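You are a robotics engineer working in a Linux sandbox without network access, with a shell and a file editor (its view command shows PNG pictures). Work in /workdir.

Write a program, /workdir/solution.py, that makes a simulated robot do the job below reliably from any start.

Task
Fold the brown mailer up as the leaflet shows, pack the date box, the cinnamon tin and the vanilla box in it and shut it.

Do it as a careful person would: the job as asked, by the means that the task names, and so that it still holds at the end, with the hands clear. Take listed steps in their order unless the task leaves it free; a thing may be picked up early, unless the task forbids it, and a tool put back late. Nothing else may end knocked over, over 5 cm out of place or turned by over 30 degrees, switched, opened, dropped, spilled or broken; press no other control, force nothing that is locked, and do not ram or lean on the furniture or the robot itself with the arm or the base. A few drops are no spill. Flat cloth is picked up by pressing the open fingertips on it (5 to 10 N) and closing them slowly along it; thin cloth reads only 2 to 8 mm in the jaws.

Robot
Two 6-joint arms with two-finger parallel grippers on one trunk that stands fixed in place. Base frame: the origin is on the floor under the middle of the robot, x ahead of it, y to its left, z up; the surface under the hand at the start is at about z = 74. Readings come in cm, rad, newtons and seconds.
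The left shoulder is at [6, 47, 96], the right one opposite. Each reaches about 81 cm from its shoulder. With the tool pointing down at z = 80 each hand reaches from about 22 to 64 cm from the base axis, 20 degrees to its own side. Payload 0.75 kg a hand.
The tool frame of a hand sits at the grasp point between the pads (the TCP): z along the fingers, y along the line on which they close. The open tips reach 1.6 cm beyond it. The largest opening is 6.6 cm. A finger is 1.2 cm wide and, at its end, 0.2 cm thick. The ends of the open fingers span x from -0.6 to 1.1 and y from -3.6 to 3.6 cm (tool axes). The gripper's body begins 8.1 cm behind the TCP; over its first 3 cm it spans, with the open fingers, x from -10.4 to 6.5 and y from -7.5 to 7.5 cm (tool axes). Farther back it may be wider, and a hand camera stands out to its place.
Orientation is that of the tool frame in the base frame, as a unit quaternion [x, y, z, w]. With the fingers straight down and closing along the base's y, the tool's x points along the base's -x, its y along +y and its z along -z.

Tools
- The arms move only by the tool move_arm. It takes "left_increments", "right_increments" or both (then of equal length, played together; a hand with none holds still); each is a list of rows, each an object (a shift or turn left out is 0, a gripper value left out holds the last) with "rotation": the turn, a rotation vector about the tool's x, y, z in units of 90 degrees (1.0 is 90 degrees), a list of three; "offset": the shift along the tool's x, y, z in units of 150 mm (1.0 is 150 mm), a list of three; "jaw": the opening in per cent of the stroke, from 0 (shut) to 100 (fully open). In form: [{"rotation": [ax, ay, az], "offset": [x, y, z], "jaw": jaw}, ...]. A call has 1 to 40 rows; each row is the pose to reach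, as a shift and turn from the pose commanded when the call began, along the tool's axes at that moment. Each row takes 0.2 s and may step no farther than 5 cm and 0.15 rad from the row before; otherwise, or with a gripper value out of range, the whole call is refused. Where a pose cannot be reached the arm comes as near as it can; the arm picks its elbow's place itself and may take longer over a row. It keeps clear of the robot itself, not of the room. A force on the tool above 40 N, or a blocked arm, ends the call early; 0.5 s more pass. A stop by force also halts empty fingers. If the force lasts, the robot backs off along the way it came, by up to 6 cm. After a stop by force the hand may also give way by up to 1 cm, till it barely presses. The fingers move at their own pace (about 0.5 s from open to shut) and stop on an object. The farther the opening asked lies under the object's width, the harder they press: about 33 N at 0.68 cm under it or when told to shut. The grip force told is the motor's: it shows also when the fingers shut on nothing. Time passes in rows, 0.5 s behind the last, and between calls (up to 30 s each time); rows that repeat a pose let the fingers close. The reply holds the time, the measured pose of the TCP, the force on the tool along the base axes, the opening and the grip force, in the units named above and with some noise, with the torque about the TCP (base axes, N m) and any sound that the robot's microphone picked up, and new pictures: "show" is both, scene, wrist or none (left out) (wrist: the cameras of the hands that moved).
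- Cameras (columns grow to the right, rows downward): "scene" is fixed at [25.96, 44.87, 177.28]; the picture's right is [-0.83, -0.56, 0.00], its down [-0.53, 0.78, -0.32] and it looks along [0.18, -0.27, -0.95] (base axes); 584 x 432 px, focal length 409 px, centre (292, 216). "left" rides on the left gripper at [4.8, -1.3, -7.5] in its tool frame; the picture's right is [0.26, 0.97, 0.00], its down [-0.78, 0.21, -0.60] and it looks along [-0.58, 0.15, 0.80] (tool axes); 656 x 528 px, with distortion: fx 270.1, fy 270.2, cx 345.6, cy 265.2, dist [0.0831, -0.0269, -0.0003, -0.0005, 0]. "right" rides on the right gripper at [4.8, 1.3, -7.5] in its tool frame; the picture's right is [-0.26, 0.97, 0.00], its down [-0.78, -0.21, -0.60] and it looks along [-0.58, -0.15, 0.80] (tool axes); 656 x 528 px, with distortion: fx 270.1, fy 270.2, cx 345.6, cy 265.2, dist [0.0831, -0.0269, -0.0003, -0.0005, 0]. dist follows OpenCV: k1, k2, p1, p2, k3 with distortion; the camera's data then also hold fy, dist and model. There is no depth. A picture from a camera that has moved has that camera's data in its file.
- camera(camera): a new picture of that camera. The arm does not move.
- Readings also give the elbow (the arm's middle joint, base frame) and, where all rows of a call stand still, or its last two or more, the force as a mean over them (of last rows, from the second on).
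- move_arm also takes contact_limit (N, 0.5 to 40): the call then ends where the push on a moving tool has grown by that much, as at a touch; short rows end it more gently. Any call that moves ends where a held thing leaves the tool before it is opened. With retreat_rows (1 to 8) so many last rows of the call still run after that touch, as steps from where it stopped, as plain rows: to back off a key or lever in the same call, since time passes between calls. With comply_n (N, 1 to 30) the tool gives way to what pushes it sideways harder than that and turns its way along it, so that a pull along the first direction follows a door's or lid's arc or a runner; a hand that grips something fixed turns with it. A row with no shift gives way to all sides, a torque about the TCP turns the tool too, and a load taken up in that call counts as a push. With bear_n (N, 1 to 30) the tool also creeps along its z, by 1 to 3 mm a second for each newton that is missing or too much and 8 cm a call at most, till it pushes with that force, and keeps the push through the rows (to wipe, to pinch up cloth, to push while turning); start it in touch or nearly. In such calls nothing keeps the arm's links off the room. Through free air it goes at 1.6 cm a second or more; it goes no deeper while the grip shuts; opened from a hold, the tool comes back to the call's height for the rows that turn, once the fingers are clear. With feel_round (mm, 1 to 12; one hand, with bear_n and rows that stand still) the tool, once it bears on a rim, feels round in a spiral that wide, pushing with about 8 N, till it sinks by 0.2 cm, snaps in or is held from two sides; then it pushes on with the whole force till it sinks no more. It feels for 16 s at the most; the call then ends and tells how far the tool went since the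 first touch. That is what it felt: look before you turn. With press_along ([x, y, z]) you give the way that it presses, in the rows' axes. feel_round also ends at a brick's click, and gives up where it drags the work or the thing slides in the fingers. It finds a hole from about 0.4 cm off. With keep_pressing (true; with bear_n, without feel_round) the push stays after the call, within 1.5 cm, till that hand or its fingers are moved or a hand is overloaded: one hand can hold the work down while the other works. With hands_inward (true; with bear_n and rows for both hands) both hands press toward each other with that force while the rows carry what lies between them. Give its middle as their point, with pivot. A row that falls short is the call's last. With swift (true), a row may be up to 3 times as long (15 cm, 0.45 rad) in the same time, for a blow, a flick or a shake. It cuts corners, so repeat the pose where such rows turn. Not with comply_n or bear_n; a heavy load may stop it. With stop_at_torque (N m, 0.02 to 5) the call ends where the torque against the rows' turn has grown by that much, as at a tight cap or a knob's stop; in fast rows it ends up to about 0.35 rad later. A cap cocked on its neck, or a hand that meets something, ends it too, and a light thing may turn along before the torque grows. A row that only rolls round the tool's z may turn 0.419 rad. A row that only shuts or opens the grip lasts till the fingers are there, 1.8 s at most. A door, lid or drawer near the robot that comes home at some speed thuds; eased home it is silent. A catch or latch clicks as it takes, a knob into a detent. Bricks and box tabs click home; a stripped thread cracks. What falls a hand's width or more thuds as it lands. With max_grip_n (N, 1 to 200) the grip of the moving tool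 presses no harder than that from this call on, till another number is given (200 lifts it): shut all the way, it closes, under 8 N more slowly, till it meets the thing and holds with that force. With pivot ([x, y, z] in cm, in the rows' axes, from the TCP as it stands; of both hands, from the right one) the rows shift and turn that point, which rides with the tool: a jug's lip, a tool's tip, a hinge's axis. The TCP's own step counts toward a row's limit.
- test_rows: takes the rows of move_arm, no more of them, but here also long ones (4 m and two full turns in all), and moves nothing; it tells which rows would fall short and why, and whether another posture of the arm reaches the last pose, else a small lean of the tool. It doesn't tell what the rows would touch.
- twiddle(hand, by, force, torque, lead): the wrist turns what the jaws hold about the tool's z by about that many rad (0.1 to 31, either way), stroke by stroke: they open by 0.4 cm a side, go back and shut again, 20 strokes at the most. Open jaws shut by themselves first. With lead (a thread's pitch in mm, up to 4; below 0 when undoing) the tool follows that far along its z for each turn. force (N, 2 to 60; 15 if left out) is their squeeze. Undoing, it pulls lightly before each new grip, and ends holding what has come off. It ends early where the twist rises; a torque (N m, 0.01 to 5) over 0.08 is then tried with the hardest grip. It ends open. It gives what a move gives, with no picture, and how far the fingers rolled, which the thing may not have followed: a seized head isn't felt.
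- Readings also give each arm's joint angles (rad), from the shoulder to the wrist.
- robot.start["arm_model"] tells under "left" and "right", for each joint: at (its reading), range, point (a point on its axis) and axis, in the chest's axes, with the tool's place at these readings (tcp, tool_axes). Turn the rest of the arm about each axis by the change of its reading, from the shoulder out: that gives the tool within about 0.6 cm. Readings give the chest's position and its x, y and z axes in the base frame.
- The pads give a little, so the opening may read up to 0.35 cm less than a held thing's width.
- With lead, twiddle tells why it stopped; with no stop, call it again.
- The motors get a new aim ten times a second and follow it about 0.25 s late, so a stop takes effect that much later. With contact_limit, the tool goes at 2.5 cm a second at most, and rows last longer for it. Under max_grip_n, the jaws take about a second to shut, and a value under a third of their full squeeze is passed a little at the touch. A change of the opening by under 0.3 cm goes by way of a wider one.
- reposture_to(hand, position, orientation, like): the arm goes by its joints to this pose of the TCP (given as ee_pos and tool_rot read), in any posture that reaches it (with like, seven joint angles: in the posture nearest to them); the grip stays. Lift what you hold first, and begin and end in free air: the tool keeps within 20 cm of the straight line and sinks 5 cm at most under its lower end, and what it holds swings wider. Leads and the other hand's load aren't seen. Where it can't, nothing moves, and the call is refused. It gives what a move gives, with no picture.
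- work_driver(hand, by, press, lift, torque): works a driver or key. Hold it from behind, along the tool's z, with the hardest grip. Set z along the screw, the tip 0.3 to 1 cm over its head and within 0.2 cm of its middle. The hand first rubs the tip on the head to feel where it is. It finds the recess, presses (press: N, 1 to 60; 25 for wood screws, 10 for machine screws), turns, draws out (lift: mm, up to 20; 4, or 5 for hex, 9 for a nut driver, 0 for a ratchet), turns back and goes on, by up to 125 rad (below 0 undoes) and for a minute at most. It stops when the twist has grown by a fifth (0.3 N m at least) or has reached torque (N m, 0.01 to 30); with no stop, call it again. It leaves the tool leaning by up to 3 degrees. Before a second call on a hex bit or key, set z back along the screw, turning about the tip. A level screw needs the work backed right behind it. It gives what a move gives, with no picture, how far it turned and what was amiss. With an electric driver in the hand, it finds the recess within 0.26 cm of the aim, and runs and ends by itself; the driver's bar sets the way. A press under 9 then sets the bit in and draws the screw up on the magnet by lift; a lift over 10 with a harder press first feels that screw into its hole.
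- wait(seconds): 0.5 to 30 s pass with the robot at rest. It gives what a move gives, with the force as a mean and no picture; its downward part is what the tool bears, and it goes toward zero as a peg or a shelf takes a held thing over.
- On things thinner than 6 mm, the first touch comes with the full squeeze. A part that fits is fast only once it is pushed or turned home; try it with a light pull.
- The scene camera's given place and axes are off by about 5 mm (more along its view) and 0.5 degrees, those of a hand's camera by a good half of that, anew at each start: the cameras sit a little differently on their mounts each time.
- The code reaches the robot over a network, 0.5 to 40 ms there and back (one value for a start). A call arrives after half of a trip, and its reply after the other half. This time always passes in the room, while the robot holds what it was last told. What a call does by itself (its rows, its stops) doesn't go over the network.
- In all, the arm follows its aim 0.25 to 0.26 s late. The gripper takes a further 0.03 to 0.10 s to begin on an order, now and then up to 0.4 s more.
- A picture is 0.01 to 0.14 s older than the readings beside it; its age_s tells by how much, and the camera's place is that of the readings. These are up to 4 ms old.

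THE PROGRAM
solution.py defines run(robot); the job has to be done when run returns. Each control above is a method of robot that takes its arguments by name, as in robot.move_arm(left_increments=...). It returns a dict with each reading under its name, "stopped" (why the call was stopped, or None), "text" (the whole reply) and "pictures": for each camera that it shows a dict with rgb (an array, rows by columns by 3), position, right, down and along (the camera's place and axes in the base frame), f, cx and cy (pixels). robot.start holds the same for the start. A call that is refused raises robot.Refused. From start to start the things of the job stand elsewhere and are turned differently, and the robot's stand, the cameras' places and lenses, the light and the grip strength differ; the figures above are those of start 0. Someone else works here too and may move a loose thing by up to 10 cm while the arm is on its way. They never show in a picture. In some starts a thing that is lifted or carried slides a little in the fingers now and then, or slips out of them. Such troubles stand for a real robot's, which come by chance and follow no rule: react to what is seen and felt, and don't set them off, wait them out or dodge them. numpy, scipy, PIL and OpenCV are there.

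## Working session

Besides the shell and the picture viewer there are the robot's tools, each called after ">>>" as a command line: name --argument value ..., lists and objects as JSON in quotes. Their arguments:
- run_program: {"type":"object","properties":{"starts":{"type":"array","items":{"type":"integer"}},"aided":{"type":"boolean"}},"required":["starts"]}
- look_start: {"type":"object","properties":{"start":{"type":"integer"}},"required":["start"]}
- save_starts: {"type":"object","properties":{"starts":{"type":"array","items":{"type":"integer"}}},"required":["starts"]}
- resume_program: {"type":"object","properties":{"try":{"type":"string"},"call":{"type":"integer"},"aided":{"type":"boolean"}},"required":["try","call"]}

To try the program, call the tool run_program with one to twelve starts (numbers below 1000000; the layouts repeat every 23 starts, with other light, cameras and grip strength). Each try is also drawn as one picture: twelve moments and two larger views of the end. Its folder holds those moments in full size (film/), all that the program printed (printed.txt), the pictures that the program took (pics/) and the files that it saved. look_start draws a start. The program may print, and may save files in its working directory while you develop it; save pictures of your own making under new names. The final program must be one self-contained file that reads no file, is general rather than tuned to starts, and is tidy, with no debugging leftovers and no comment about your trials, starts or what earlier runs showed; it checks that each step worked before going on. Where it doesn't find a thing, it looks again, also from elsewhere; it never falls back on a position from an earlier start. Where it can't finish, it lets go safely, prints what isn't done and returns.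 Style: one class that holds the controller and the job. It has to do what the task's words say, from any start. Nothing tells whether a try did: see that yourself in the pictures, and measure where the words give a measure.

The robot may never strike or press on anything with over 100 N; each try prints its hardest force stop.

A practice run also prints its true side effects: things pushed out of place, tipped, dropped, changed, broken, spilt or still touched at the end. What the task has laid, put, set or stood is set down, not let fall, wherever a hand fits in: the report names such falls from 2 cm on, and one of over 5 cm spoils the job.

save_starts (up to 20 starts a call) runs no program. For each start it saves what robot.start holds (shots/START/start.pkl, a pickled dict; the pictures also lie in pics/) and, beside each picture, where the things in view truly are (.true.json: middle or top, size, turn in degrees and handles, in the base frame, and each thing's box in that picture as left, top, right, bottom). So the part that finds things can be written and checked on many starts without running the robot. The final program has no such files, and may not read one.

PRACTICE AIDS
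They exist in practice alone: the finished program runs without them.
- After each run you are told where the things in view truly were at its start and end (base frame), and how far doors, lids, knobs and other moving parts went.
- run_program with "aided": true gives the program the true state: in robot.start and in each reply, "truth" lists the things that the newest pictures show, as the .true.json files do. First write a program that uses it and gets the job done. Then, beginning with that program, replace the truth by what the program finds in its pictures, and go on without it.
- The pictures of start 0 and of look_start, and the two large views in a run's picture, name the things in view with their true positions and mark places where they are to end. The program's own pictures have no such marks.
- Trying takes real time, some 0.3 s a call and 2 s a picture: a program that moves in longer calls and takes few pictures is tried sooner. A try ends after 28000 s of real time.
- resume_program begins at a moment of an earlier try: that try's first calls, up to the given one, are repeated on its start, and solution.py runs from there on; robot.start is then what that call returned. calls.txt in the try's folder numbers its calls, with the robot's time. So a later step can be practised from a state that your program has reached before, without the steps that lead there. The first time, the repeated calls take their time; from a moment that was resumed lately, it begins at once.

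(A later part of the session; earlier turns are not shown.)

```bash
cd /workdir; cat src/p7_job.py
```

```text
    # --------------------------------------------------------------------------- taking hold, letting go

    def begin(self, hand, plans, margin=0.8, things=None):
        """Goes to the start of the first plan that the arm can follow, and returns its further steps."""
        for plan in self.vetted(hand, plans, things, margin):
            self.move(hand, jaw=plan["steps"][0][1])
            self.travel(hand, plan["chain"][0])
            self.confirm()
            return plan["steps"][1:]
        raise RuntimeError(f"the {hand} hand cannot get to its work")

    def confirm(self):
        """Makes sure that a mailer which no hand holds still stands where it was seen."""
        if not self.held:
            seen = self.fit_mailer(self.look("scene"))["box"]
            require(apart(seen, self.box) < 1.1, "the mailer has been moved")

    def grip(self, hand, name):
        """Checks that a panel is between the shut fingers."""
        self.held[hand] = name
        require(self.reply[f"{hand}_width"] > 0.08, f"the {name} is not in the {hand} hand")

    def pinch(self, hand, name, plans, margin=0.8, things=None):
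        """Pinches a panel by the first plan that the arm can follow, and returns the plan's further steps."""
        steps = self.begin(hand, plans, margin, things)
        self.follow(hand, steps[:2], step=1.5)
        self.follow(hand, steps[2:3], hold=4)
        self.grip(hand, name)
        return steps[3:]

    def withdraw(self, hand):
        """Draws the fingers straight back, or up where the arm cannot go so far."""
        for back, rise in ((7, 0), (6, 2), (5, 0), (4, 4), (2, 6), (0, 6)):
            goal = shift(rise * UP) @ self.aimed(hand) @ shift((0, 0, -back))
            if self.leeway(self.track(hand, self.aim[hand], [goal], 1.5)[1:]) > -0.03:
                self.move(hand, goal, step=1.5)
                return

    def let_go(self, hand, opening=4):
        """Opens a pinch, draws the fingers off and takes the hand aside."""
        self.move(hand)
        self.move(hand, jaw=opening, hold=1)
        self.held.pop(hand, None)
        self.withdraw(hand)
        self.park(hand)

    def sites(self, station, folds, usable):
        """Places at a station or beside it where the mailer has room and is usable, the nearest first. Those where
        it may also slip a little come before the others."""
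        def fits(spot, room):
            with self.imagining(dict(folds, box=on_table(*spot[:2], np.radians(spot[2])))):
                return self.card_gap({}) > room and usable()

        for (room, slips), aside in itertools.product(((2.0, SLIPS), (1.3, SLIPS[:1])), ASIDE):
            x, y, heading = spot = np.add(station, aside)
            if all(fits(spot + slip, room) for slip in slips):
                yield on_table(x, y, np.radians(heading))

    def routes(self, station, folds={}, usable=lambda: True):
        """Clear ways for the mailer to slide to a station while creases go to these angles."""
        start, least = footing(self.box), min(self.card_gap({}) - 0.2, 1.0)
        for site in itertools.islice(self.sites(station, folds, usable), 12):
            way = footing(site) - start
            way[2] = (way[2] + np.pi) % (2 * np.pi) - np.pi
            for spin, bow in itertools.product((way[2], way[2] - np.sign(way[2]) * 2 * np.pi), BOWS):
                parts = np.linspace(0, 1, int(max(np.linalg.norm(way[:2]) / 3, abs(spin) / 0.15, 7 * bool(folds))) + 2)[1:]
                states = [{"box": on_table(*start + part * np.r_[way[:2], spin] + abs(np.sin(np.pi * part)) ** 0.6 * np.r_[bow, 0]),
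                           **{name: np.interp(part, (0, 1), (self.folds[name], angle)) for name, angle in folds.items()}}
                          for part in parts]
                if abs(spin) < 4 and all(self.card_gap(state) > least for state in states):
                    yield states

    def carry(self, hand, station, **terms):
        """Slides the mailer to a station by the panel that a hand holds."""
        name = self.held[hand]
        plans = ({"steps": self.holding_steps(hand, name, states), "from": self.aim[hand], "avoid": [],
                  "touch": [name, "floor", "lid", "flap"]} for states in self.routes(station, **terms))
        plan = next(self.vetted(hand, plans, margin=0.3), None)
        require(plan, "the mailer has no clear way")
        self.follow(hand, plan["steps"], step=1.5, hold=1)
        self.grip(hand, name)
        self.stands[station] = self.box

    def stands_at(self, station, within=2.0):
        return station in self.stands and apart(self.box, self.stands[station]) < within

    def fetch(self, station, plan_work):
        """Drags the mailer toward a station until there is a plan for some work on it, and returns that plan."""
        for _ in range(4):
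            work = plan_work()
            if work:
                return work
            routes = itertools.islice(self.routes(station, usable=plan_work), 3)
            plan = next(self.vetted("left", (plan for states in routes for plan in self.drag_plans(states))), None)
            require(plan, "the mailer cannot be dragged")
            self.touch_down("left", plan, 10)
            down = self.push["left"]
            self.follow("left", [(frame, jaw, dict(state, push=down)) for frame, jaw, state in plan["steps"][3:]], step=0.8, hold=2)
            self.lift_off("left")
            self.park("left")
            self.observe()
        raise RuntimeError("the mailer is out of reach")

    def hold_front(self, hand):
        """Pinches the front wall and holds it upright, with the mailer pressed on the table."""
        spots, headings = ([(-4, -11), (0, -11)], (60, 50, 70)) if hand == "right" else ([(0, -11), (3, -11)], (90, 110, 70))
        if hand not in self.held:
            self.pinch(hand, "front", self.pinch_plans("front", spots, headings))
        self.follow(hand, self.holding_steps(hand, "front", [{"front": 90.5, "push": -13 * UP}]), step=0.5, hold=1)
        self.observe()

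    def hold_wall(self):
        """Has the left hand take the finished left wall. If it cannot, the right hand first turns the mailer."""
        def reachable():
            return self.feasible("left", self.wall_plans("left"), 0)

        if not reachable():
            self.hold_front("right")
            self.carry("right", FIRST_SIDE, usable=reachable)
            self.hold_front("right")
        self.pinch("left", "left outer", self.wall_plans("left"), -0.5)

    def bring_to(self, station, within=2.0):
        """Has the left hand take a mailer with a finished side to a station, unless it stands there."""
        if not self.stands_at(station, within):
            if "right" in self.locked:
                self.hold_front("left")
            else:
                self.hold_wall()
            if "right" in self.held:
                self.let_go("right")
            self.carry("left", station)
            self.let_go("left")
            self.observe(*(name for name in ("front", "back", "right front ear", "right back ear") if not self.fixed(name)))

    # ------------------------------------------------------------------------- the back and front walls

    def creasing_states(self):
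        """The states through which the back wall is raised and creased, if the mailer has a clear way."""
        with self.imagining({EAR: 45}):
            route = next(self.routes(CREASING, {"back": 90, EAR: 0}), None)
        return route and route + [dict(route[-1], **self.creased(angle)) for angle in (120, 150, CREASE)]

    def plan_lifting(self):
        """Plans for holding the blank down and for ploughing its ear up, if all that follows is within reach."""
        states = self.creasing_states()
        scooping = states and self.scoop_plan(states)
        return scooping and (self.plan_ear(scooping) if self.lies_flat("back") else (None, None))

    def scoop_ear(self):
        """Gets the left back ear off the table and between the left fingers."""
        holding, plough = self.fetch(LIFTING if self.lies_flat("back") else ROCKING, self.plan_lifting)
        if holding:
            self.touch_down("right", holding, 26)
            self.held["right"] = "floor"
            self.observe()
            for _ in range(3):
                if self.folds[EAR] < RAISED_EAR:
                    self.folds[EAR] = max(self.folds[EAR], self.plough("left", plough, 18))
                    self.note("left", "ploughed %.0f" % self.folds[EAR])
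            self.observe()
        steps = self.begin("left", self.ear_plans(self.creasing_states() or ()), 0.5, self.clutter)
        self.follow("left", steps[:1], step=1.5)
        self.follow("left", steps[1:4], step=0.8)
        self.follow("left", steps[4:], step=0.7, hold=2)
        if holding:
            self.lift_off("right")
            del self.held["right"]
            self.park("right")
        if self.reply["left_width"] < 0.08:
            self.folds[EAR] = 0
        self.grip("left", EAR)

    def ear_pinch(self, spot, headings):
        """A plan for pinching the left ear of a back wall that stands."""
        return self.feasible("left", self.pinch_plans(EAR, [spot], headings, rolls=[-90]), 0.3)

    def crease_back(self):
        """Folds the back wall nearly on to the floor, so that it springs back to upright."""
        if self.folds["back"] < 55:
            self.scoop_ear()
        else:
            self.pinch("left", EAR, [self.fetch(ROCKING, lambda: self.ear_pinch((-12.1, 11.1), (-33, -40)))], 0.3)
        self.carry("left", CREASING, folds={"back": 90, EAR: min(self.folds[EAR] + 12, 0)})
        self.observe("back", aloft=True)
        flat = on_table(*footing(self.box))
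        states = [dict(self.creased(angle), box=flat) for angle in (*range(90, 151, 10), 158, 164, 170, CREASE)]
        for state in states:
            force = np.interp(state["back"], (90, CREASE), (5, 15))
            state["push"] = force * (self.panel("back", state)[:3, 2] if state["back"] > 125 else -UP)
            state[EAR] = np.interp(state["back"], (100, 150), (self.folds[EAR], -55))
        steps = self.holding_steps("left", EAR, states)
        self.follow("left", steps[:1], step=0.8)
        ramp = self.begin("right", self.ramp_plans())
        self.move("right", ramp[0][0], step=1.5, hold=1)
        self.follow("left", steps[1:8], step=0.8)
        for step in steps[8:]:
            if self.felt("left")[2] < 27:
                self.follow("left", [step], step=0.8, hold=1)
        self.bear("left", 33)
        self.note("left", "creased %.0f" % self.folds["back"])
        self.robot.wait(seconds=14)
        self.follow("left", [(frame, jaw, dict(state, push=-3 * UP)) for frame, jaw, state in steps[7::-1]], step=1, hold=1)
        self.withdraw("right")
        self.park("right")
        self.grip("left", EAR)
        self.folds["right back ear"] = -40
        self.observe("back", aloft=True)
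        self.carry("left", ROCKING, folds={EAR: -7}, usable=self.plan_rocking)
        self.let_go("left")
        self.folds[EAR] = -14
        self.observe("back", EAR, "right back ear", "left wing")
        require(self.folds["back"] > 78, "the back wall is not up")

    def plan_rocking(self):
        """A plan for pinching the ear clear of the wing, if the right hand could get at the front wall once the
        mailer is rocked back by it. The mailer swings round a little as it rises."""
        swung = self.box @ turn(UP, 7, (-12, 6.15, 0))
        with self.imagining({"box": rocked(swung, 44), "back": 74, "right back ear": -15}):
            fit = self.card_gap({}) > 0 and self.feasible("right", self.front_plans(), 0.6)
        return fit and self.ear_pinch((-12.2, 10.3), (-25, -20, -30))

    def rock_back(self):
        """Takes the mailer by its ear, in a grip that keeps clear of the wing, and rocks it back so that its front
        rises. The ear is turned in first, or it would catch behind the side flap."""
        if self.folds["back"] < 60:
            self.crease_back()
        self.pinch("left", EAR, [self.fetch(ROCKING, self.plan_rocking)], 0.3)
        self.follow("left", self.holding_steps("left", EAR, [{EAR: 9}]), step=0.5, hold=1)
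        self.observe(aloft=True)
        flat = on_table(*footing(self.box))
        states = [{"box": rocked(flat, angle), EAR: np.interp(angle, (0, 55), (9, 33))} for angle in range(11, 67, 11)]
        self.follow("left", self.holding_steps("left", EAR, states), step=1.5, hold=1)
        self.assume({"box": rocked(self.box, -19), "back": self.folds["back"] - 19, "right back ear": -15})
        self.observe("back", aloft=True)
        require(self.box[2, 1] < -0.45, "the mailer's front does not rise")

    def settling(self, front):
        """The states through which a mailer that is rocked back comes to lie flat, with its front wall at an angle."""
        flat = on_table(*place(self.box, (0, 6.15, 0))[:2], footing(self.box)[2]) @ shift((0, -6.15, 0))
        boxes = between(self.box, flat, 99, max(np.arccos(min(self.box[2, 2], 1)), 0.01) / 5.99) + [flat] * 5
        return [{"front": angle, "box": box} for angle, box in zip(np.linspace(self.folds["front"], front, 7)[1:], boxes)]

    def front_plans(self):
        """Ways to pinch the front wall by its right end, and to stand it up on a mailer that lies flat."""
        return self.pinch_plans("front", [(8.2, -10.9)], (135, 125, 145), self.settling(91), STROKE)

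    def raise_front(self):
        """Has the right hand stand the front wall up and hold it."""
        if self.folds["front"] < 30 or abs(self.folds[EAR]) < 30 and not self.feasible("right", self.front_plans(), 0.4):
            self.rock_back()
        else:
            self.fetch(ROCKING, lambda: self.feasible("right", self.front_plans(), 0.4))
        steps = self.pinch("right", "front", self.front_plans(), 0.4, self.clutter)
        if "left" in self.held:
            self.let_go("left")
            self.folds[EAR] = 5
        self.follow("right", steps, step=1.5, hold=1)
        self.observe("back", EAR, "right back ear")

    # ------------------------------------------------------------------------------------ the side walls

    def fold_ear(self, side, wall):
        """Creases an ear so far that it springs back to a right angle."""
        ear = f"{side} {wall} ear"
        steps = self.begin("left", self.ear_push_plans(side, wall), -0.4)
        self.follow("left", steps, step=1.2, hold=1)
        self.robot.wait(seconds=12)
        self.follow("left", [(frame, jaw, {ear: state[ear]}) for frame, jaw, state in steps[-2:3:-1]], step=1.5)
        self.withdraw("left")
        self.park("left")
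        self.folds[ear] = 90
        self.observe(ear, f"{side} wing")
        require(self.folds[ear] > 75, f"the {ear} is not in")

    def raise_flap(self, side):
        """Has the right hand lift the mailer, slips a left finger under a side's flap and creases it upward."""
        outer, resting, holding = f"{side} outer", dict(self.folds, box=self.box), self.aimed("right")
< truncated lines 280-321 >
...)
        self.assume(dict(zip(creases, (90, 80, 100))))
        self.let_go("left")
        self.observe(*creases)
        require(self.folds[creases[0]] > 80 and self.folds[creases[1]] + self.folds[creases[2]] > 165, f"the {side} wall is not locked")
        self.assume({**dict(zip(creases, (90, 80, 100))), f"{side} front ear": 90, f"{side} back ear": 90})
        self.locked.append(side)
        self.assume({wall: 90 for wall in ("front", "back") if self.fixed(wall)})

    def right_back(self):
        """Pushes the back wall upright, so that its ear lies level and the inner wall can come down over it."""
        self.follow("left", self.begin("left", self.righting_plans(), 0), step=0.8, hold=1)
        self.robot.wait(seconds=5)
        self.follow("left", [(self.aimed("left"), 0, {"back": 88})])
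        self.withdraw("left")
        self.park("left")
        self.observe("back")
        require(self.folds["back"] > 80, "the back wall is not upright")

    def can_lock(self, side):
        """Whether the left hand can get at all that is left to do on a side, where the mailer stands."""
        with self.imagining({}):
            for wall in ("back", "front"):
                ear = f"{side} {wall} ear"
                if self.folds[ear] < 75 and not self.feasible("left", self.ear_push_plans(side, wall), 0):
                    return False
                self.assume({ear: 90})
            if self.folds[f"{side} outer"] < 25:
                with self.imagining({"box": rocked(self.box, 11), "front": 82}):
                    if not self.feasible("left", self.flap_plans(side), 0.3):
                        return False
                self.assume({f"{side} outer": 42})
            return (self.feasible("left", self.roll_plans(side), -0.5)
                    and (side == "right" or self.feasible("left", self.righting_plans(), 0.2)))

    def lock_side(self, side):
        """Makes a side wall, while the right hand holds the front wall upright."""
        if side == "right":
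            self.bring_to(SECOND_SIDE)
        elif "right" not in self.held:
            self.raise_front()
        self.hold_front("right")
        station = FIRST_SIDE if side == "left" else SECOND_SIDE
        if not (self.stands_at(station) and self.can_lock(side)):
            self.carry("right", station, usable=lambda: self.can_lock(side))
            self.hold_front("right")
        for wall in ("back", "front"):
            if self.folds[f"{side} {wall} ear"] < 75:
                self.fold_ear(side, wall)
        if self.folds[f"{side} outer"] < 25:
            self.raise_flap(side)
        if side == "left" and self.folds["back"] < 84:
            self.right_back()
        self.roll_side(side)

    # -------------------------------------------------------------------------------------- the wings

    def fold_wing(self, side):
        """Creases a wing so far that it springs back to a right angle, while the other hand holds the mailer."""
        hand, wing, inward, toward = OTHER[side], f"{side} wing", 90 + 90 * SIDE[side], -SIDE[side]
        self.bring_to(SECOND_SIDE)
        self.hold_front(side)
        self.observe(wing)
        states = [{wing: angle, "lid": lid} for angle, lid in zip(np.linspace(self.folds[wing], 148, 9),
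                                                                 (0, 10, 14, 14, 14, 12, 8, 4, 0))]
        facings = [((inward - 10 * toward, 65, roll), (inward + 30 * toward, 65, roll)) for roll in (0, 180, 90, -90)]
        steps = self.begin(hand, self.push_plans(wing, (14.3 * SIDE[side], 20.7), states, facings, 3.0), 0.5)
        self.follow(hand, steps, step=1.2, hold=1)
        self.robot.wait(seconds=12)
        self.follow(hand, [(frame, jaw, {wing: state[wing]}) for frame, jaw, state in steps[-2:3:-1]], step=1.5)
        self.withdraw(hand)
        self.park(hand)
        self.assume({wing: 90, "lid": 0})
        self.observe(wing)
        require(self.folds[wing] > 78, f"the {wing} is not folded in")
        if side == "right":
            self.let_go(side)
            self.observe()

    # ------------------------------------------------------------------------------------------ packing

    def take(self, name):
        """Takes a good from where it lies, and lifts it."""
        self.find_goods()
        require(name in self.goods, f"the {name} is not to be seen")
        spot, others = self.goods[name], self.arm_points("left", self.aim["left"], STROKE)
        plan = next(self.vetted("right", self.taking_plans(name), np.vstack(others), 0.1), None)
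        require(plan, f"the {name} is out of reach")
        self.move("right", jaw=plan["steps"][0][1])
        self.travel("right", plan["chain"][0])
        seen = self.fit_good(name, spot, (0.6, 0.6, 0, 0, 0, 0.08))
        require(seen is not None, f"the {name} has been moved")
        error = seen @ np.linalg.inv(spot)
        self.note("right", f"take {name} seen {(np.linalg.inv(spot) @ seen)[:2, 3]}")
        require(np.abs(place(error, place(spot, good_points(name))) - place(spot, good_points(name))).max() < 1.5, f"the {name} has been moved")
        high, low, taking = (error @ frame for frame in plan["path"])
        self.move("right", low)
        self.move("right", taking, step=0.8, hold=1)
        self.move("right", jaw=0, hold=4)
        self.load = {"name": name, "in hand": plan["in hand"], "from": plan["chain"][0], "back": taking}
        self.note("right", "gripped")
        require(abs(self.reply["right_width"] - GOODS[name][1] + 0.1) < 0.4, f"the {name} is not in the hand")
        self.move("right", low, high, step=1.8, hold=1)

    def put_back(self):
        """Sets the good that the right hand holds down where it was taken."""
        if self.reply["right_width"] > 1:
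            if self.here("right")[2, 3] > self.load["back"][2, 3] + 1 or np.linalg.norm((self.here("right") - self.load["back"])[:2, 3]) > 2:
                self.move("right", shift(max(TABLE + 13 - self.here("right")[2, 3], 0) * UP) @ self.aimed("right"), step=1.5)
                self.travel("right", self.load["from"])
            self.move("right", shift(0.2 * UP) @ self.load["back"], step=1.2, hold=1)
            self.move("right", jaw=STROKE, hold=2)
        self.load = None

    def pack(self, name):
        """Takes a good and sets it down in the mailer."""
        self.bring_to(PACKING)
        self.take(name)
        steps = self.begin_setting(name)
        self.move("right", steps[1][0], step=1.8, hold=1)
        seen = self.fit_good(name, self.here("right") @ self.load["in hand"], (0.6, 0.1, 0.2, 0, 0.08, 0.02))
        require(seen is not None and self.reply["right_width"] > 1, f"the {name} has left the hand")
        slid = (np.linalg.inv(self.here("right") @ self.load["in hand"]) @ seen)[0, 3]
        self.note("right", f"slid {slid:.2f}")
        if abs(slid) > 0.3:
            self.load["in hand"] = self.load["in hand"] @ shift((slid, 0, 0))
            steps = self.begin_setting(name, self.aim["right"])
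        self.move("right", steps[1][0], steps[2][0], step=1.2, hold=1)
        self.move("right", steps[3][0], step=0.4, hold=1)
        self.note("right", "down")
        spot = self.here("right") @ self.load["in hand"]
        require(spot[2, 3] < (steps[3][0] @ self.load["in hand"])[2, 3] + 1.2, f"the {name} does not go in")
        self.move("right", jaw=steps[3][1], hold=2)
        self.load = None
        self.follow("right", steps[2:0:-1], step=1.5, hold=1)
        self.check_packed(name, spot)
        self.follow("right", steps[:1])
        self.park("right")
        self.observe()

    def begin_setting(self, name, start=None):
        plans = self.setting_plans(name, self.load["in hand"])
        if start is None:
            plan = next(self.vetted("right", plans, margin=0.1), None)
            require(plan, f"the {name} cannot be set down")
            self.travel("right", plan["chain"][0])
        else:
            plan = next(self.vetted("right", (dict(plan, steps=plan["steps"], **{"from": self.track("right", start, [plan["steps"][0][0]])[-1]}) for plan in plans), margin=-0.2), None)
            require(plan, f"the {name} has slid too far")
        return plan["steps"]

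    def check_packed(self, name, spot):
        """Looks from above whether a good lies in the mailer, about where it was let go."""
        level = shift((CARD + sum(GOODS[other][2] for other in self.packed)) * UP) @ on_table(*footing(spot))
        seen = self.fit_good(name, level, (1, 1, 0, 0, 0, 0.15))
        require(seen is not None, f"the {name} is not in the mailer")
        self.note("right", f"packed at {footing(np.linalg.inv(self.box) @ seen)}")
        self.packed.append(name)

    # ------------------------------------------------------------------------------------------ the lid

    def crease_flap(self):
        """Bends the tuck flap over, so far that it springs back half of the way and stays springy."""
        states = [{"flap": angle, "lid": 0.1 * angle} for angle in np.linspace(self.folds["flap"], 86, 11)[1:]]
        steps = self.pinch("left", "flap", self.pinch_plans("flap", [(-6.4, 29.8)], (-35, -25, -15), states, 4.0), 0.2)
        self.follow("left", steps, step=1.2, hold=1)
        self.robot.wait(seconds=10)
        self.follow("left", steps[-2:4:-1], step=1.5)
        self.let_go("left", 3)
        self.assume({"flap": 48, "lid": 0})
        self.observe_lid()
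        require(self.folds["flap"] > 30, "the tuck flap is not creased")

    def tuck_flap(self):
        """The right hand guides the flap in behind the front wall while the left one pushes the lid down.
        Returns the left hand's further steps."""
        if self.folds["flap"] < 35 and self.folds["lid"] < 20:
            self.crease_flap()
        states = self.closing_states()
        lid = self.begin("left", self.lid_plans(states[4:]), 0.3)
        self.follow("left", [lid[0], (*lid[1][:2], states[0])], step=0.8)
        flap = self.begin("right", self.tuck_plans(states[:14]), 0.1)
        self.follow("right", flap[:2], step=1.0, hold=1)
        self.follow("right", flap[2:6], step=0.8, hold=1)
        self.follow_all({"left": lid[2:11], "right": flap[6:]}, step=0.6, hold=1)
        self.note("left", "tucked")
        self.note("right", "tucked")
        require(np.linalg.norm(self.felt("left")) < 16, "the tuck flap has met the front wall")
        self.withdraw("right")
        with self.imagining({}):
            self.observe_lid()
            require(self.folds["lid"] + self.folds["flap"] > 145, "the tuck flap has sprung out before the front wall")
        return lid[11:]

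    def shut_lid(self):
        """Tucks the flap in, unless it is in, and presses the lid home."""
        if self.folds["lid"] < 12:
            self.bring_to(PACKING, 4)
        if self.folds["lid"] > 68 and self.folds["flap"] > 85:
            steps = self.begin("left", self.lid_plans([{"lid": angle} for angle in (self.folds["lid"], 90)]), 0.3)
        else:
            steps = self.tuck_flap()
        self.follow("left", steps, step=0.6, hold=1)
        self.move("left", push=-10 * UP, hold=2)
        self.robot.wait(seconds=8)
        self.move("left")
        self.withdraw("left")
        for hand in HANDS:
            self.park(hand)
        self.observe_lid()
        require(self.folds["lid"] > 85, "the lid is not shut")

    # ------------------------------------------------------------------------------------------ the job

    def stages(self):
        """The parts of the job in their order, each with what it is to bring about."""
        return [("the blank found", self.calibrate), ("the back wall up", self.crease_back),
                *((f"the {side} wall locked", functools.partial(self.lock_side, side)) for side in HANDS),
                *((f"the {side} wing folded", functools.partial(self.fold_wing, side)) for side in HANDS[::-1]),
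                *((f"the {name} packed", functools.partial(self.pack, name)) for name in GOODS),
                ("the lid shut", self.shut_lid)]

    def release(self, keep_front=False):
        """Sets down what is carried and takes the hands aside; the right one may keep its hold on the front wall."""
        self.held = {hand: name for hand, name in self.held.items() if 0.08 < self.reply[f"{hand}_width"] < 1.5}
        if self.load:
            self.put_back()
        for hand in HANDS if "right" in self.held else HANDS[::-1]:
            if list(self.held) == [hand] and self.box[2, 2] < 0.995:
                states = self.settling(91 if self.held[hand] == "front" else self.folds["front"])
                with contextlib.suppress(RuntimeError):
                    self.follow(hand, self.holding_steps(hand, self.held[hand], states), step=1.5, hold=1)
            if not (keep_front and hand == "right" and self.held.get(hand) == "front"):
                self.held.pop(hand, None)
                width = self.reply[f"{hand}_width"]
                with contextlib.suppress(RuntimeError):
                    self.move(hand, jaw=np.clip(width + 1.5, 3, STROKE) if width > 0.08 else 0, hold=1)
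                    self.withdraw(hand)
                self.park(hand)

    def recover(self):
        """Gets ready for another attempt, and looks how things stand. Flat creases are hard to measure, so they count
        as unchanged unless they have clearly moved."""
        self.release(keep_front=True)
        if len(self.clutter):
            flat = {name: angle for name, angle in self.folds.items() if abs(angle) < 12}
            hidden = [f"{side} {wall} ear" for side in HANDS for wall in ("back", "front") if self.folds[f"{side} outer"] > 60]
            self.observe(*(name for name in PANELS if name in self.worked and name not in hidden and not self.fixed(name)))
            self.assume({name: angle for name, angle in flat.items() if abs(self.folds[name]) < 20})
            if "flap" in self.worked:
                self.observe_lid()
            if not self.held:
                self.find_goods()

    @staticmethod
    def report(goal, trouble):
        print(f"Trouble in getting {goal}: {trouble}")

    def achieve(self, goal, stage):
        """Works at a stage until it has come off, and tells whether it has."""
        for attempt in range(ATTEMPTS):
            try:
                if attempt:
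                    self.recover()
                stage()
                return True
            except (RuntimeError, self.robot.Refused) as trouble:
                self.report(goal, trouble)
        return False

    def job(self):
        stages = self.stages()
        while stages and self.achieve(*stages[0]):
            del stages[0]
        if stages:
            with contextlib.suppress(RuntimeError, self.robot.Refused):
                self.release()
            print("Not done:", ", ".join(goal for goal, _ in stages))
        else:
            print("The mailer is folded, packed and shut.")
```

```bash
cd /workdir; sed -n 274,326p src/p7_job.py; cat src/p6_work.py
```

```text
        self.observe(ear, f"{side} wing")
        require(self.folds[ear] > 75, f"the {ear} is not in")

    def raise_flap(self, side):
        """Has the right hand lift the mailer, slips a left finger under a side's flap and creases it upward."""
        outer, resting, holding = f"{side} outer", dict(self.folds, box=self.box), self.aimed("right")
        self.move("right", shift(3.5 * UP) @ holding, step=1, hold=1)
        self.assume({"box": rocked(self.box, 11), "front": self.folds["front"] - 8})
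        self.observe(aloft=True)
        steps = self.begin("left", self.flap_plans(side), 0)
        self.follow("left", steps[:1], step=1.5)
        self.follow("left", steps[1:4], step=0.8, hold=1)
        self.move("right", holding, push=-15 * UP, step=1, hold=1)
        self.assume(resting)
        steps = next(self.vetted("left", self.flap_plans(side), margin=-1))["steps"]
        self.follow("left", steps[5:], step=1, hold=1)
        self.robot.wait(seconds=6)
        self.follow("left", steps[-2:5:-1], step=1.5)
        self.withdraw("left")
        self.park("left")
        self.folds[outer] = 42
        self.observe(outer)
        require(self.folds[outer] > 25, f"the {side} flap is not raised")

    def heard(self, sound):
        return sum(line.count(sound) for line in self.reply["text"].splitlines() if line.startswith("heard"))

    def roll_side(self, side):
        """Rolls a side's inner wall over the ears and works its tabs into their slots."""
        creases = [f"{side} {name}" for name in ("outer", "top", "inner")]
        if self.folds[creases[1]] + self.folds[creases[2]] < 155:
            steps = self.begin("left", self.roll_plans(side), -0.5)
            self.follow("left", steps[:6], step=1.2)
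            self.follow("left", steps[6:13], step=0.8, hold=1)
        else:
            self.follow("left", self.begin("left", self.wall_plans(side), -0.5)[:1])
        straddling = functools.partial(self.straddling, side, self.aimed("left"))
        self.drive({"left": [(straddling(3.4, 3), np.zeros(3), 3), (straddling(3.5, 2), np.zeros(3), 2)]}, 0.45)
        clicks = self.heard("click")
        self.move("left", straddling(3.6, 1.5), jaw=0, step=0.4, hold=3)
        for lean, jaw in ((4, 0), (-6, 0), (-12, 0), (-17, 0), (-12, 2.2), (-2, 1.7), (-2, 0), (-14, 0)):
            clicks += self.heard("click")
            if clicks < 2:
                self.move("left", straddling(3.6, 0.9, lean), jaw=jaw, step=0.4, hold=2)
            else:
                break
        self.move("left", straddling(3.6, 0.8), jaw=0, step=0.4, hold=1)
        self.note("left", f"rolled: clicks {clicks}")
        self.assume(dict(zip(creases, (90, 80, 100))))
        self.let_go("left")
        self.observe(*creases)
        require(self.folds[creases[0]] > 80 and self.folds[creases[1]] + self.folds[creases[2]] > 165, f"the {side} wall is not locked")
        self.assume({**dict(zip(creases, (90, 80, 100))), f"{side} front ear": 90, f"{side} back ear": 90})

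    # ------------------------------------------------------------------------------ pinching and pushing

    def pinch_plans(self, name, spots, headings, then=(), opening=5.0, rolls=(90, -90)):
        """Ways to take a panel that stands free between the fingers, and then to take it through states."""
        for heading, spot, roll in itertools.product(headings, spots, rolls):
            pinch = self.pinch_pose(spot, heading, roll)
            there = self.panel(name) @ pinch
            steps = [(there @ shift((0, 0, -back)), opening, {}) for back in (7, 3.5, 0)]
            yield {"steps": steps + self.held_steps(name, pinch, [{}, *then]), "touch": self.neighbours(name)}

    def neighbours(self, name):
        """A panel and those that go on from it in its plane."""
        return [name] + [other for other, (parent, *_) in PANELS.items() if parent == name and abs(self.folds[other]) < 30
                         or other == PANELS[name][0] and abs(self.folds[name]) < 30]

    def holding_steps(self, hand, name, states):
        """The steps that take the panel which a hand holds through states."""
        return self.held_steps(name, np.linalg.inv(self.panel(name)) @ self.aimed(hand), states)

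    def against(self, name, state, frame, jaw, face=-1):
        """The tool's pose, shifted till the fingers just touch a panel's outer face (or, with 1, its inner one)."""
        panel, half = self.panel(name, state), FINE_FINGER[0] + (0, jaw / 2, 0)
        points = place(np.linalg.inv(panel) @ frame, np.vstack([half, half * (1, -1, 1)]))
        gap = (face * (points[over_panel(name, points), 2] - CARD / 2)).min(initial=9) - CARD / 2
        return shift(-face * gap * panel[:3, 2]) @ frame

    def push_plans(self, name, spots, states, facings, force, off=1.5, also=(), jaw=0):
        """Ways to take a panel through states with the fingertips on its outer face, on one spot or on one for each
        state. Facings are the tool's heading, tilt and roll in the mailer's frame, evenly spread over the states."""
        states = [dict(state, push=force * (k > 0) * self.panel(name, state)[:3, 2]) for k, state in enumerate(states)]
        spots = np.broadcast_to(spots, (len(states), 2))
        for course in facings:
            course = [np.interp(np.linspace(0, 1, len(states)), np.linspace(0, 1, len(part)), part) for part in zip(*course)]
            frames = [pose((self.box @ tool((0, 0, 0), *facing))[:3, :3], place(self.panel(name, state), (*spot, 0)))
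                      for state, spot, *facing in zip(states, spots, *course)]
            steps = [(self.against(name, state, frame @ shift(-TIP), jaw), jaw, state) for frame, state in zip(frames, states)]
            near = shift(-off * self.panel(name, states[0])[:3, 2]) @ steps[0][0]
            yield {"steps": [(near @ shift((0, 0, -5)), jaw, {}), (near, jaw, {})] + steps, "touch": [name, *also]}

    def ear_push_plans(self, side, wall):
        """Ways to push an ear in, well past a right angle, with the hand's camera turned away from the wing."""
        ear, sign = f"{side} {wall} ear", 1 if wall == "back" else -1
        inward, toward = 90 + 90 * SIDE[side], -SIDE[side] * sign
        tilts, last, roll = ((50, 54), 30, 180) if sign > 0 else ((35, 35), 15, -90 * SIDE[side])
        facings = [((inward + toward * first, tilts[0], roll), (inward + toward * last, tilts[1], roll))
                   for first in (-10, 3, 14, 25)]
        states = [{ear: angle} for angle in np.linspace(self.folds[ear], 149, 9)]
        return self.push_plans(ear, (14.6 * SIDE[side], 10.2 * sign), states, facings, 2.0)

    def righting_plans(self):
        """Ways to push the back wall upright by the root of the left wing."""
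        states = [{"back": angle} for angle in np.linspace(self.folds["back"], 94, 5)]
        facings = [[facing] for facing in itertools.product((-40, -25), (50, 35), (180, 90))]
        return self.push_plans("left wing", (-10.8, 18.5), states, facings, 1.0, also=["lid"])

    def roll_plans(self, side):
        """Ways to stand a side's outer wall up, to roll its inner wall over and to squeeze the two together."""
        sign, (outer, top, inner) = SIDE[side], (f"{side} {name}" for name in ("outer", "top", "inner"))
        rolled = (self.folds[top] + self.folds[inner]) / 2
        states = [{outer: angle} for angle in np.linspace(self.folds[outer], 90, 5)]
        states += [{outer: 90, top: angle, inner: angle} for angle in (*np.linspace(rolled, 70, 8)[1:], 80, 90)]
        touch = [outer, top, inner, f"{side} front ear", f"{side} back ear"]
        for skew in (12, 16, 9):
            steps = []
            for k, state in enumerate(states):
                wall = self.panel(outer, state)
                spot = place(self.panel(inner, state), (22.8 * sign, ROLL_AT, 0))
                across = place(np.linalg.inv(wall), spot)[2]
                roll_angle = state.get(top, rolled)
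                jaw = min(STROKE * min(k / 4 + (rolled > 15), 1), across + np.interp(roll_angle, (45, 55, 80), (9, 1.5, 0)))
                facing = wall @ self.pinch_pose((0, 0), 90 + sign * (90 - skew), -90)
                lead = TIP + (0, np.sign(facing[:3, 1] @ wall[:3, 2]) * jaw / 2, 0)
                frame = pose(facing[:3, :3], spot) @ shift(-lead)
                if roll_angle < 30:
                    frame = self.against(inner, state, frame, jaw)
                steps.append((frame, jaw, dict(state, push=2.5 * (roll_angle < 70) * self.panel(inner, state)[:3, 2])))
            near = shift(-1.5 * self.panel(inner)[:3, 2]) @ steps[0][0]
            yield {"steps": [(frame, steps[0][1], {}) for frame in (near @ shift((0, 0, -5)), near)] + steps,
                   "touch": touch, "avoid": [name for name in PANELS if name not in touch + self.moved_by(["lid"])],
                   "later": [self.straddling(side, steps[-1][0], 3.6, 0.9, lean) for lean in (4, -17)]}

    def straddling(self, side, upright, height, gap, lean=0):
        """The tool's pose, leaning from an upright one, with a side wall between fingers that are this far apart."""
        sign, foot = SIDE[side], place(self.box, (10.47 * SIDE[side], ROLL_AT, height))
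        inward = -sign * np.sign(upright[:3, 1] @ self.box[:3, 0])
        return turn(self.box[:3, 1], sign * lean, foot) @ pose(upright[:3, :3], foot) @ shift((0, inward * gap / 2, 0) - TIP)

    def flap_plans(self, side):
        """Ways to scoop up a side's flap and to raise it."""
        sign, outer, inner = SIDE[side], f"{side} outer", f"{side} inner"
        for angle, entry, roll in itertools.product((45, 55), (0, 15, -15), (90, -90)):
            pinch = self.pinch_pose((22.5 * sign, -2.5), 90 + 90 * sign + entry, roll)
            under = shift((STROKE - CARD) / 2 * UP) @ pinch
            steps = self.scoop_steps(inner, pinch, 3.0, {outer: angle})[:3]
            tip = TIP - (0, np.sign(steps[0][0][2, 1]) * STROKE / 2, 0)
            for raised in np.arange(5, 86, 10):
                frame = self.panel(inner, {outer: max(raised, angle)}) @ under
                spot = place(self.panel(inner, {outer: raised}), (sign * np.interp(raised, (0, angle), (24.3, 22.5)), -2.5, 0))
                steps.append((pose(frame[:3, :3], spot) @ shift(-tip), STROKE, {outer: raised}))
            yield {"steps": steps, "touch": [outer, f"{side} top", inner]}

    @staticmethod
    def creased(angle):
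        """The back wall folded forward, with its ears bent out of the side walls' way."""
        ears = np.interp(angle, (100, 150), (0, -55))
        return {"back": angle, "left back ear": ears, "right back ear": ears}

    def ramp_plans(self):
        """Ways to hold the right fingers where the right back ear comes down on them and is bent back."""
        ear, last = "right back ear", self.creased(CREASE)
        for tilt, heading, roll in itertools.product((60, 55, 64), (180, 165, 195), (180, 0)):
            facing = self.box @ tool((0, 0, 0), heading, tilt, roll)
            frame = pose(facing[:3, :3], place(self.panel(ear, last), (13.3, 10.4, CARD))) @ shift(-TIP)
            frame = self.against(ear, last, frame, 0, 1)
            steps = [(frame, 0, self.creased(angle)) for angle in np.linspace(90, CREASE, 12)]
            yield {"steps": [(frame @ shift((0, 0, -6)), 0, {})] + steps, "touch": [ear, "right outer"]}

    def wall_plans(self, side):
        """Ways to take a side's double wall between the fingers, from above."""
        for roll, tilt in itertools.product((180, 0) if side == "right" else (180,), (0, 8, -8, 16)):
            grip = self.box @ tool((9.98 * SIDE[side], -1, 3.6), 90, tilt, roll)
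            yield {"steps": [(grip @ shift((0, 0, -back)), jaw, {}) for back, jaw in ((8.5, 4), (4.5, 4), (0, 4), (0, 0))],
                   "touch": [f"{side} {name}" for name in SIDE_PANELS if name != "wing"]}

    def berths(self, name):
        """Where a good's foot may be set down in the mailer. The hand fits in only with its fingers closing along
        the mailer, so the wide goods lie across; the long one lies along on top, and is leaned to get it there."""
        length, width, _ = GOODS[name]
        height = CARD + sum(GOODS[other][2] for other in self.packed)
        if length < 11:
            spots = [shift((0, 0.3 + part * (11.2 - length), height)) @ turn(UP, 90) for part in (0, -0.2, -0.45, 0.2)]
        else:
            spots = [shift((u, v, height)) @ turn((1, 0, 0), 20, (0, -width / 2, 0)) for u in (0, 0.5, -0.5) for v in (0, -0.5, 0.5)]
        return [self.box @ spot @ turn(UP, flip) for spot in spots for flip in (0, 180)]

    def setting_plans(self, name, in_hand):
        """Ways to set a good down in the mailer, given its pose in the tool's frame."""
        for berth in self.berths(name):
            setting = berth @ np.linalg.inv(in_hand)
            over = shift((TABLE + 10 - berth[2, 3]) * UP) @ setting
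            way = shift(-7 * self.box[:3, 1]) @ over, over, shift(UP) @ setting, setting
            yield {"steps": [(frame, GOODS[name][1] + 0.6, {}) for frame in way]}

    def taking_plans(self, name):
        """Ways to take a good from where it lies, in a grip with which it can be set down in the mailer."""
        length, width, _ = GOODS[name]
        for tilt, ahead in ((25, 0.9), (25, 0), (30, 0.9), (20, 0)) if length < 11 else ((0, 0), (12, 0), (24, 0)):
            grip = tool((ahead, 0, 0.55), 0, tilt, 180)
            if next(self.vetted("right", self.setting_plans(name, np.linalg.inv(grip)), margin=0.1), None):
                for flip in (0, 180):
                    taking = self.goods[name] @ turn(UP, flip) @ grip
                    yield {"steps": [(shift(rise * UP) @ taking, min(width + 2.4, STROKE), {}) for rise in (8.5, 2.5, 0)],
                           "in hand": np.linalg.inv(grip)}

    def closing_states(self):
        """The lid is pushed a little and the flap is bent in; then the lid comes down, with the flap well behind the
        front wall. A lid that has been down before is pushed farther, or it would not back the flap."""
        lids = (*np.linspace(np.interp(self.folds["lid"], (0, 25, 35), (7, 40, 49)), 50, 7), 55, 60, 66, 74, 82, 90)
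        flaps = np.interp(lids, (7, 50, 58, 66, 74, 90), (106, 124, 124, 114, 106, 90))
        bending = np.linspace((lids[0], self.folds["flap"]), (lids[0], flaps[0]), 5)[:-1]
        return [{"lid": lid, "flap": flap} for lid, flap in (*bending, *zip(lids, flaps))]

    def lid_plans(self, states):
        """Ways to push the lid down through states."""
        first = 70 - 0.5 * max(states[0]["lid"] - 7, 0)
        facings = [((heading, first, roll), (heading, 20, roll)) for heading in (-90, -80, -100) for roll in (180, 0)]
        return self.push_plans("lid", (0, 22.5), states, facings, 2.0, 2.5, also=["flap"], jaw=5)

    def tuck_plans(self, states):
        """Ways to bend the flap down with a level finger laid over its edge, to keep it bent with the fingertip and to
        guide it down behind the front wall."""
        slopes = np.radians([min(state["lid"] + state["flap"], 100) for state in states])
        spots = np.c_[np.zeros(14), 32.2 - 2.1 * np.sin(slopes) + 0.8 * np.cos(slopes) - np.r_[np.zeros(12), 0.5, 1.1]]
        tilts = np.interp([state["lid"] for state in states], (7, 36), (88, 72))
        for heading, roll, less in itertools.product((85, 70), (0, 180), (0, 8)):
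            facings = np.c_[np.full(14, heading), tilts - less, np.full(14, roll)]
            yield from self.push_plans("flap", spots, states, [facings], 2.0)
```

```bash
cd /workdir; cat src/p0_head.py
```

```text
"""Folds a roll-end mailer from its flat blank, packs three goods in it and shuts it.

Lengths are in cm and poses are 4 x 4 matrices. The mailer's frame lies on the table under the middle of
its floor: u runs to its right, v toward its lid.
"""
import contextlib
import functools
import itertools
import re

import cv2
import numpy as np
from scipy.ndimage import map_coordinates
from scipy.optimize import least_squares
from scipy.spatial import ConvexHull, cKDTree
from scipy.spatial.distance import cdist
from scipy.spatial.transform import Rotation

HANDS = ("left", "right")
SIDE = {"left": -1, "right": 1}
OTHER = {"left": "right", "right": "left"}
TABLE = 74.0
STAND_FRONT, STAND_BOTTOM, STAND_TOP = 17.7, 77.1, 83.5
UP = np.array([0.0, 0.0, 1.0])

# The arm: links, joint ranges, stiffness (N m per rad) and friction (rad); sag and further friction
# grow with the lever (cm) that the hand's weight has on a joint.
UPPER_ARM, FOREARM, HAND_LENGTH = np.array([5.956, 0.0, 30.0]), 30.0, 19.97
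LOW = np.array([-3.0, -1.77, 0.35, -3.0, -1.79, -3.0])
HIGH = np.array([3.0, 1.19, 3.05, 3.0, 2.15, 3.0])
STIFFNESS = np.array([70.0, 240.0, 240.0, 60.0, 110.0, 50.0])
FRICTION = np.radians([0.22, 0.12, 0.26, 0.15, 0.08, 0.25])
SAG_PER_LEVER, FRICTION_PER_LEVER = np.radians(0.021), np.radians(0.008)
STROKE = 6.6
CREASE, ROLL_AT = 176, -1.5
EAR, RAISED_EAR = "left back ear", 8
ATTEMPTS = 6
TIP = np.array([0.4, 0.0, 1.6])

# The outline of the open fingers' ends as the left hand's camera sees it, in the plane of the tips.
FINGER_OUTLINES = ([(-1.37, -3.78), (-0.12, -3.33), (0.92, -3.33), (0.59, -4.28)],
                   [(0.59, 4.53), (0.89, 3.28), (-0.12, 3.28), (-1.44, 4.16)])

# The goods in the order of stacking, with their sizes.
GOODS = {"date box": (10.5, 5.0, 1.7), "cinnamon tin": (8.0, 4.5, 1.6), "vanilla box": (15.0, 3.0, 1.6)}
BOARD, BASKET = 1.6, 6.5

# Where the mailer stands (x, y, heading) for each part of the work.
LIFTING, CREASING, ROCKING = (35, 25, -68), (41, 26.5, -109), (35.5, 23, -100)
FIRST_SIDE, SECOND_SIDE, PACKING = (38.5, 23, -96), (35, 18, 64), (33, 11, -5)
PRESS_SPOTS = {"right outer": (14, 0), "left outer": (-14, 0), "right inner": (21, 0), "left inner": (-21, 0),
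               "floor": (0, -2), "front": (0, -9), "lid": (0, 20)}
ASIDE = sorted(itertools.product((0, 2, -2, 4), (0, 1, -1.5, 2, 3, -3, 4, -4.5, 5, 6, 7.5), (0, -6, 6)),
               key=lambda aside: np.linalg.norm(aside * np.array([1.5, 1, 0.4])))
SLIPS = ((0, 0, 0), (0.7, 1.2, -4), (0.3, 1.2, 4))
BOWS = ((0, 0), (3, 0), (0, 4), (5, 5), (-4, 4), (0, 9), (8, 0), (6, 10))

# The blank: the right half of its outline, and its panels as parent, crease point, outward way and shape.
CARD = 0.3
HALF_OUTLINE = [(1.3, -13.45), (10, -13.45), (10.1, -13.3), (13.4, -13.15), (15.75, -11.7), (15.75, -6.65),
                (15.5, -6.45), (15.5, -6.15), (17.63, -6.15), (17.63, -5.85), (25.5, -5.55), (25.5, 5.55),
                (17.63, 5.85), (17.63, 6.15), (15.5, 6.15), (15.5, 6.45), (15.75, 6.65), (15.75, 11.7),
                (13.4, 13.15), (10, 13.35), (9.3, 13.6), (10.5, 13.9), (12, 14.8), (14, 16.7), (15.65, 18.9),
                (15.65, 22.5), (9.3, 24.8), (9.3, 25.39), (8.8, 25.39), (8.8, 30.4), (8.3, 31.65), (7, 32.2),
                (0, 32.2)]
PANELS = {
    "floor": (None, (0, 0), (1, 0), [(-10.32, -6.15), (10.32, -6.15), (10.32, 6.15), (-10.32, 6.15)]),
    "front": ("floor", (0, -6.15), (0, -1), [(-10, -13.45), (10, -13.45), (10, -6.15), (-10, -6.15)]),
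    "back": ("floor", (0, 6.15), (0, 1), [(-10, 6.15), (10, 6.15), (10, 13.48), (-10, 13.48)]),
    "lid": ("back", (0, 13.48), (0, 1), [(-9.3, 13.48), (9.3, 13.48), (9.3, 25.39), (-9.3, 25.39)]),
    "flap": ("lid", (0, 25.39), (0, 1), [(-8.8, 25.39), (8.8, 25.39), (8.8, 30.4), (8.3, 31.65), (7, 32.2),
                                         (-7, 32.2), (-8.3, 31.65), (-8.8, 30.4)]),
}
SIDE_PANELS = {
    "front ear": ("front", 10.0, [(10, -13.3), (13.4, -13.15), (15.75, -11.7), (15.75, -6.5), (10, -6.45)]),
    "back ear": ("back", 10.0, [(10, 6.45), (15.75, 6.5), (15.75, 11.7), (13.4, 13.15), (10, 13.3)]),
    "outer": ("floor", 10.32, [(10.32, -6.15), (17.63, -6.15), (17.63, 6.15), (10.32, 6.15)]),
    "top": ("outer", 17.63, [(17.63, -5.85), (18.31, -5.85), (18.31, 5.85), (17.63, 5.85)]),
    "inner": ("top", 18.31, [(18.31, -5.85), (25.5, -5.55), (25.5, 5.55), (18.31, 5.85)]),
    "wing": ("lid", 9.17, [(9.17, 13.6), (10.5, 13.9), (12, 14.8), (14, 16.7), (15.65, 18.9), (15.65, 22.5),
                           (9.17, 24.8)]),
}
PANELS.update({
    f"{side} {name}": (f"{side} {parent}" if parent in SIDE_PANELS else parent, (sign * crease, 0), (sign, 0),
                       [(sign * u, v) for u, v in shape[::sign]])
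    for side, sign in SIDE.items() for name, (parent, crease, shape) in SIDE_PANELS.items()})


def require(condition, otherwise):
    if not condition:
        raise RuntimeError(otherwise)


def unit(vector):
    vector = np.asarray(vector, float)
    return vector / np.linalg.norm(vector, axis=-1, keepdims=True)


def pose(rotation=np.eye(3), position=(0, 0, 0)):
    matrix = np.eye(4)
    matrix[:3, :3], matrix[:3, 3] = rotation, position
    return matrix


def turn(axis, degrees, point=(0, 0, 0)):
    """The turn about an axis through a point."""
    rotation = cv2.Rodrigues(unit(axis) * np.radians(degrees))[0]
    return pose(rotation, point - rotation @ point)


def shift(vector):
    return pose(position=vector)


def nudge(six):
    """The pose given by three shifts and a rotation vector."""
    return pose(cv2.Rodrigues(np.array(six[3:], float))[0], six[:3])


def on_table(x, y, yaw):
    return nudge(np.array([x, y, TABLE, 0, 0, yaw]))


def footing(frame):
    """The x, y and heading (rad) of a pose."""
    return np.array([*frame[:2, 3], np.arctan2(frame[1, 0], frame[0, 0])])


def place(frame, points):
    return np.asarray(points, float) @ frame[:3, :3].T + frame[:3, 3]


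def rocked(box, angle):
    """The mailer's pose when it is rocked back about its back crease."""
    return box @ turn((1, 0, 0), -angle, (0, 6.15, 0))


def tool(point, heading, tilt, roll=0.0, tip=TIP):
    """The tool pose with `tip` at `point`: the fingers point `tilt` degrees from straight down toward
    `heading`; without roll they close level, and the camera is on the side that the hand leans to."""
    frame = turn(UP, heading) @ turn((0, 1, 0), 180 - tilt) @ turn(UP, roll)
    return shift(point) @ frame @ shift(-np.asarray(tip))


def between(start, end, step=2.5, angle=0.1):
    """Evenly spaced poses after `start` up to `end`."""
    spin = Rotation.from_matrix(start[:3, :3].T @ end[:3, :3]).as_rotvec()
    way = end[:3, 3] - start[:3, 3]
    count = int(max(np.linalg.norm(way) / step, np.linalg.norm(spin) / angle)) + 1
    return [pose(start[:3, :3] @ Rotation.from_rotvec(spin * part).as_matrix(), start[:3, 3] + way * part)
            for part in np.arange(1, count + 1) / count]


def about_z(angle):
    cos, sin = np.cos(angle), np.sin(angle)
    return np.array([[cos, -sin, 0], [sin, cos, 0], [0, 0, 1]])


def about_y(angle):
    cos, sin = np.cos(angle), np.sin(angle)
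    return np.array([[cos, 0, sin], [0, 1, 0], [-sin, 0, cos]])


def along_edges(corners, step, shortest=1.0):
    """Points along a counter-clockwise line of corners, with the outward normals there."""
    points, normals = [], []
    for a, b in zip(np.array(corners[:-1], float), np.array(corners[1:], float)):
        length = np.linalg.norm(b - a)
        if length >= shortest:
            count = max(round(length / step), 1)
            points += [a + (b - a) * (k + 1) / (count + 1) for k in range(count)]
            normals += [np.array([b[1] - a[1], a[0] - b[0]]) / length] * count
    return np.c_[points, np.zeros(len(points))], np.c_[normals, np.zeros(len(points))]


@functools.lru_cache(4096)
def hinge(crease, way, degrees):
    return turn((way[1], -way[0], 0), degrees, (*crease, CARD / 2))


def crease_range(name):
    """The angles between which a crease may come to stand."""
    return (-60, 135) if name.endswith(("ear", "wing")) else (-9, 115)


def panel_frames(folds):
    """Where each panel of the flat blank goes when the creases stand at these angles (degrees)."""
    frames = {None: np.eye(4)}
    for name, (parent, crease, way, _) in PANELS.items():
        frames[name] = frames[parent] @ hinge(crease, way, folds.get(name, 0.0))
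    return frames


def scatter(shape, step=1.3):
    """Points on the rim and all over the face of a flat panel."""
    rim = along_edges(shape + shape[:1], step, 0.1)[0][:, :2]
    grid = np.mgrid[-27:27:step, -15:33:step].reshape(2, -1).T
    face = [point for point in grid if cv2.pointPolygonTest(np.float32(shape), tuple(point), False) > 0]
    points = np.vstack([shape, rim, *face])
    return np.c_[points, np.full(len(points), CARD / 2)]


PANEL_CORNERS = {name: np.c_[panel[3], np.full(len(panel[3]), CARD / 2)] for name, panel in PANELS.items()}
PANEL_POINTS = {name: scatter(panel[3]) for name, panel in PANELS.items()}
PANEL_RIMS = {name: ConvexHull(panel[3]).equations for name, panel in PANELS.items()}


def apart(first, second):
    """How far the floor's corners lie apart between two poses of the mailer."""
    return np.linalg.norm(place(first - second, PANEL_CORNERS["floor"]), axis=1).max()


def over_panel(name, points, margin=0.0):
    """Which points of the blank's drawing lie over a panel."""
    return (points[..., :2] @ PANEL_RIMS[name][:, :2].T + PANEL_RIMS[name][:, 2]).max(-1) < margin


def solid(near, far, slices=4):
    """A tapered box between two rectangles (z, x from, x to, y from, y to): points in it, and its planes."""
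    points = np.array([(x, y, z) for z, x0, x1, y0, y1 in np.linspace(near, far, slices)
                       for x in np.linspace(x0, x1, 3) for y in np.linspace(y0, y1, 3)])
    return points, np.unique(ConvexHull(points).equations.round(6), axis=0)


# One half of the hand in the tool's frame: a finger (from its pad), the rail, two cameras and the motor.
FINGER, FINE_FINGER = (solid((1.6, -0.12, 0.92, 0, 0.15), (-8.1, -2.2, 2.6, 0, 4.2), slices) for slices in (4, 50))
PALM = [solid((-8.1, -2, 2, -1, 7.5), (-10.5, -2, 2, -1, 7.5)),
        solid((-7, 3.5, 6.5, -1, 3), (-10, 1, 6.5, -1, 3)),
        solid((-9, -10.4, -4.5, -1, 2.5), (-14.5, -10.4, -1, -1, 2.5)),
        solid((-10.5, -3.3, 3.3, -1, 3.3), (-23, -3.5, 3.5, -1, 3.5))]
ARM_RADIUS, BODY_RADIUS = 4.5, 11.5
NOTHING = np.zeros((0, 4))


def balls(points, radius=0.0):
    return np.c_[points, np.full(len(points), radius)]


def good_points(name):
    """Points on a good's foot and top."""
    return np.mgrid[-0.5:0.5:7j, -0.5:0.5:3j, 0:2].reshape(3, -1).T * GOODS[name]


def project(view, points):
    """Pixels of points in a view: a picture with its camera's pose under "pose"."""
    local = (np.asarray(points, float) - view["pose"][:3, 3]) @ view["pose"][:3, :3]
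    x, y = np.moveaxis(local[..., :2] / np.maximum(local[..., 2:], 1e-3), -1, 0)
    k1, k2 = view.get("dist", (0, 0))[:2]
    square = np.minimum(x * x + y * y, 3.0)
    scale = 1 + k1 * square + k2 * square ** 2
    return np.stack([view["f"] * x * scale + view["cx"], view.get("fy", view["f"]) * y * scale + view["cy"]], -1)


def sample(image, pixels, order=1):
    return map_coordinates(image, [pixels[..., 1], pixels[..., 0]], order=order, output=np.float32)
```

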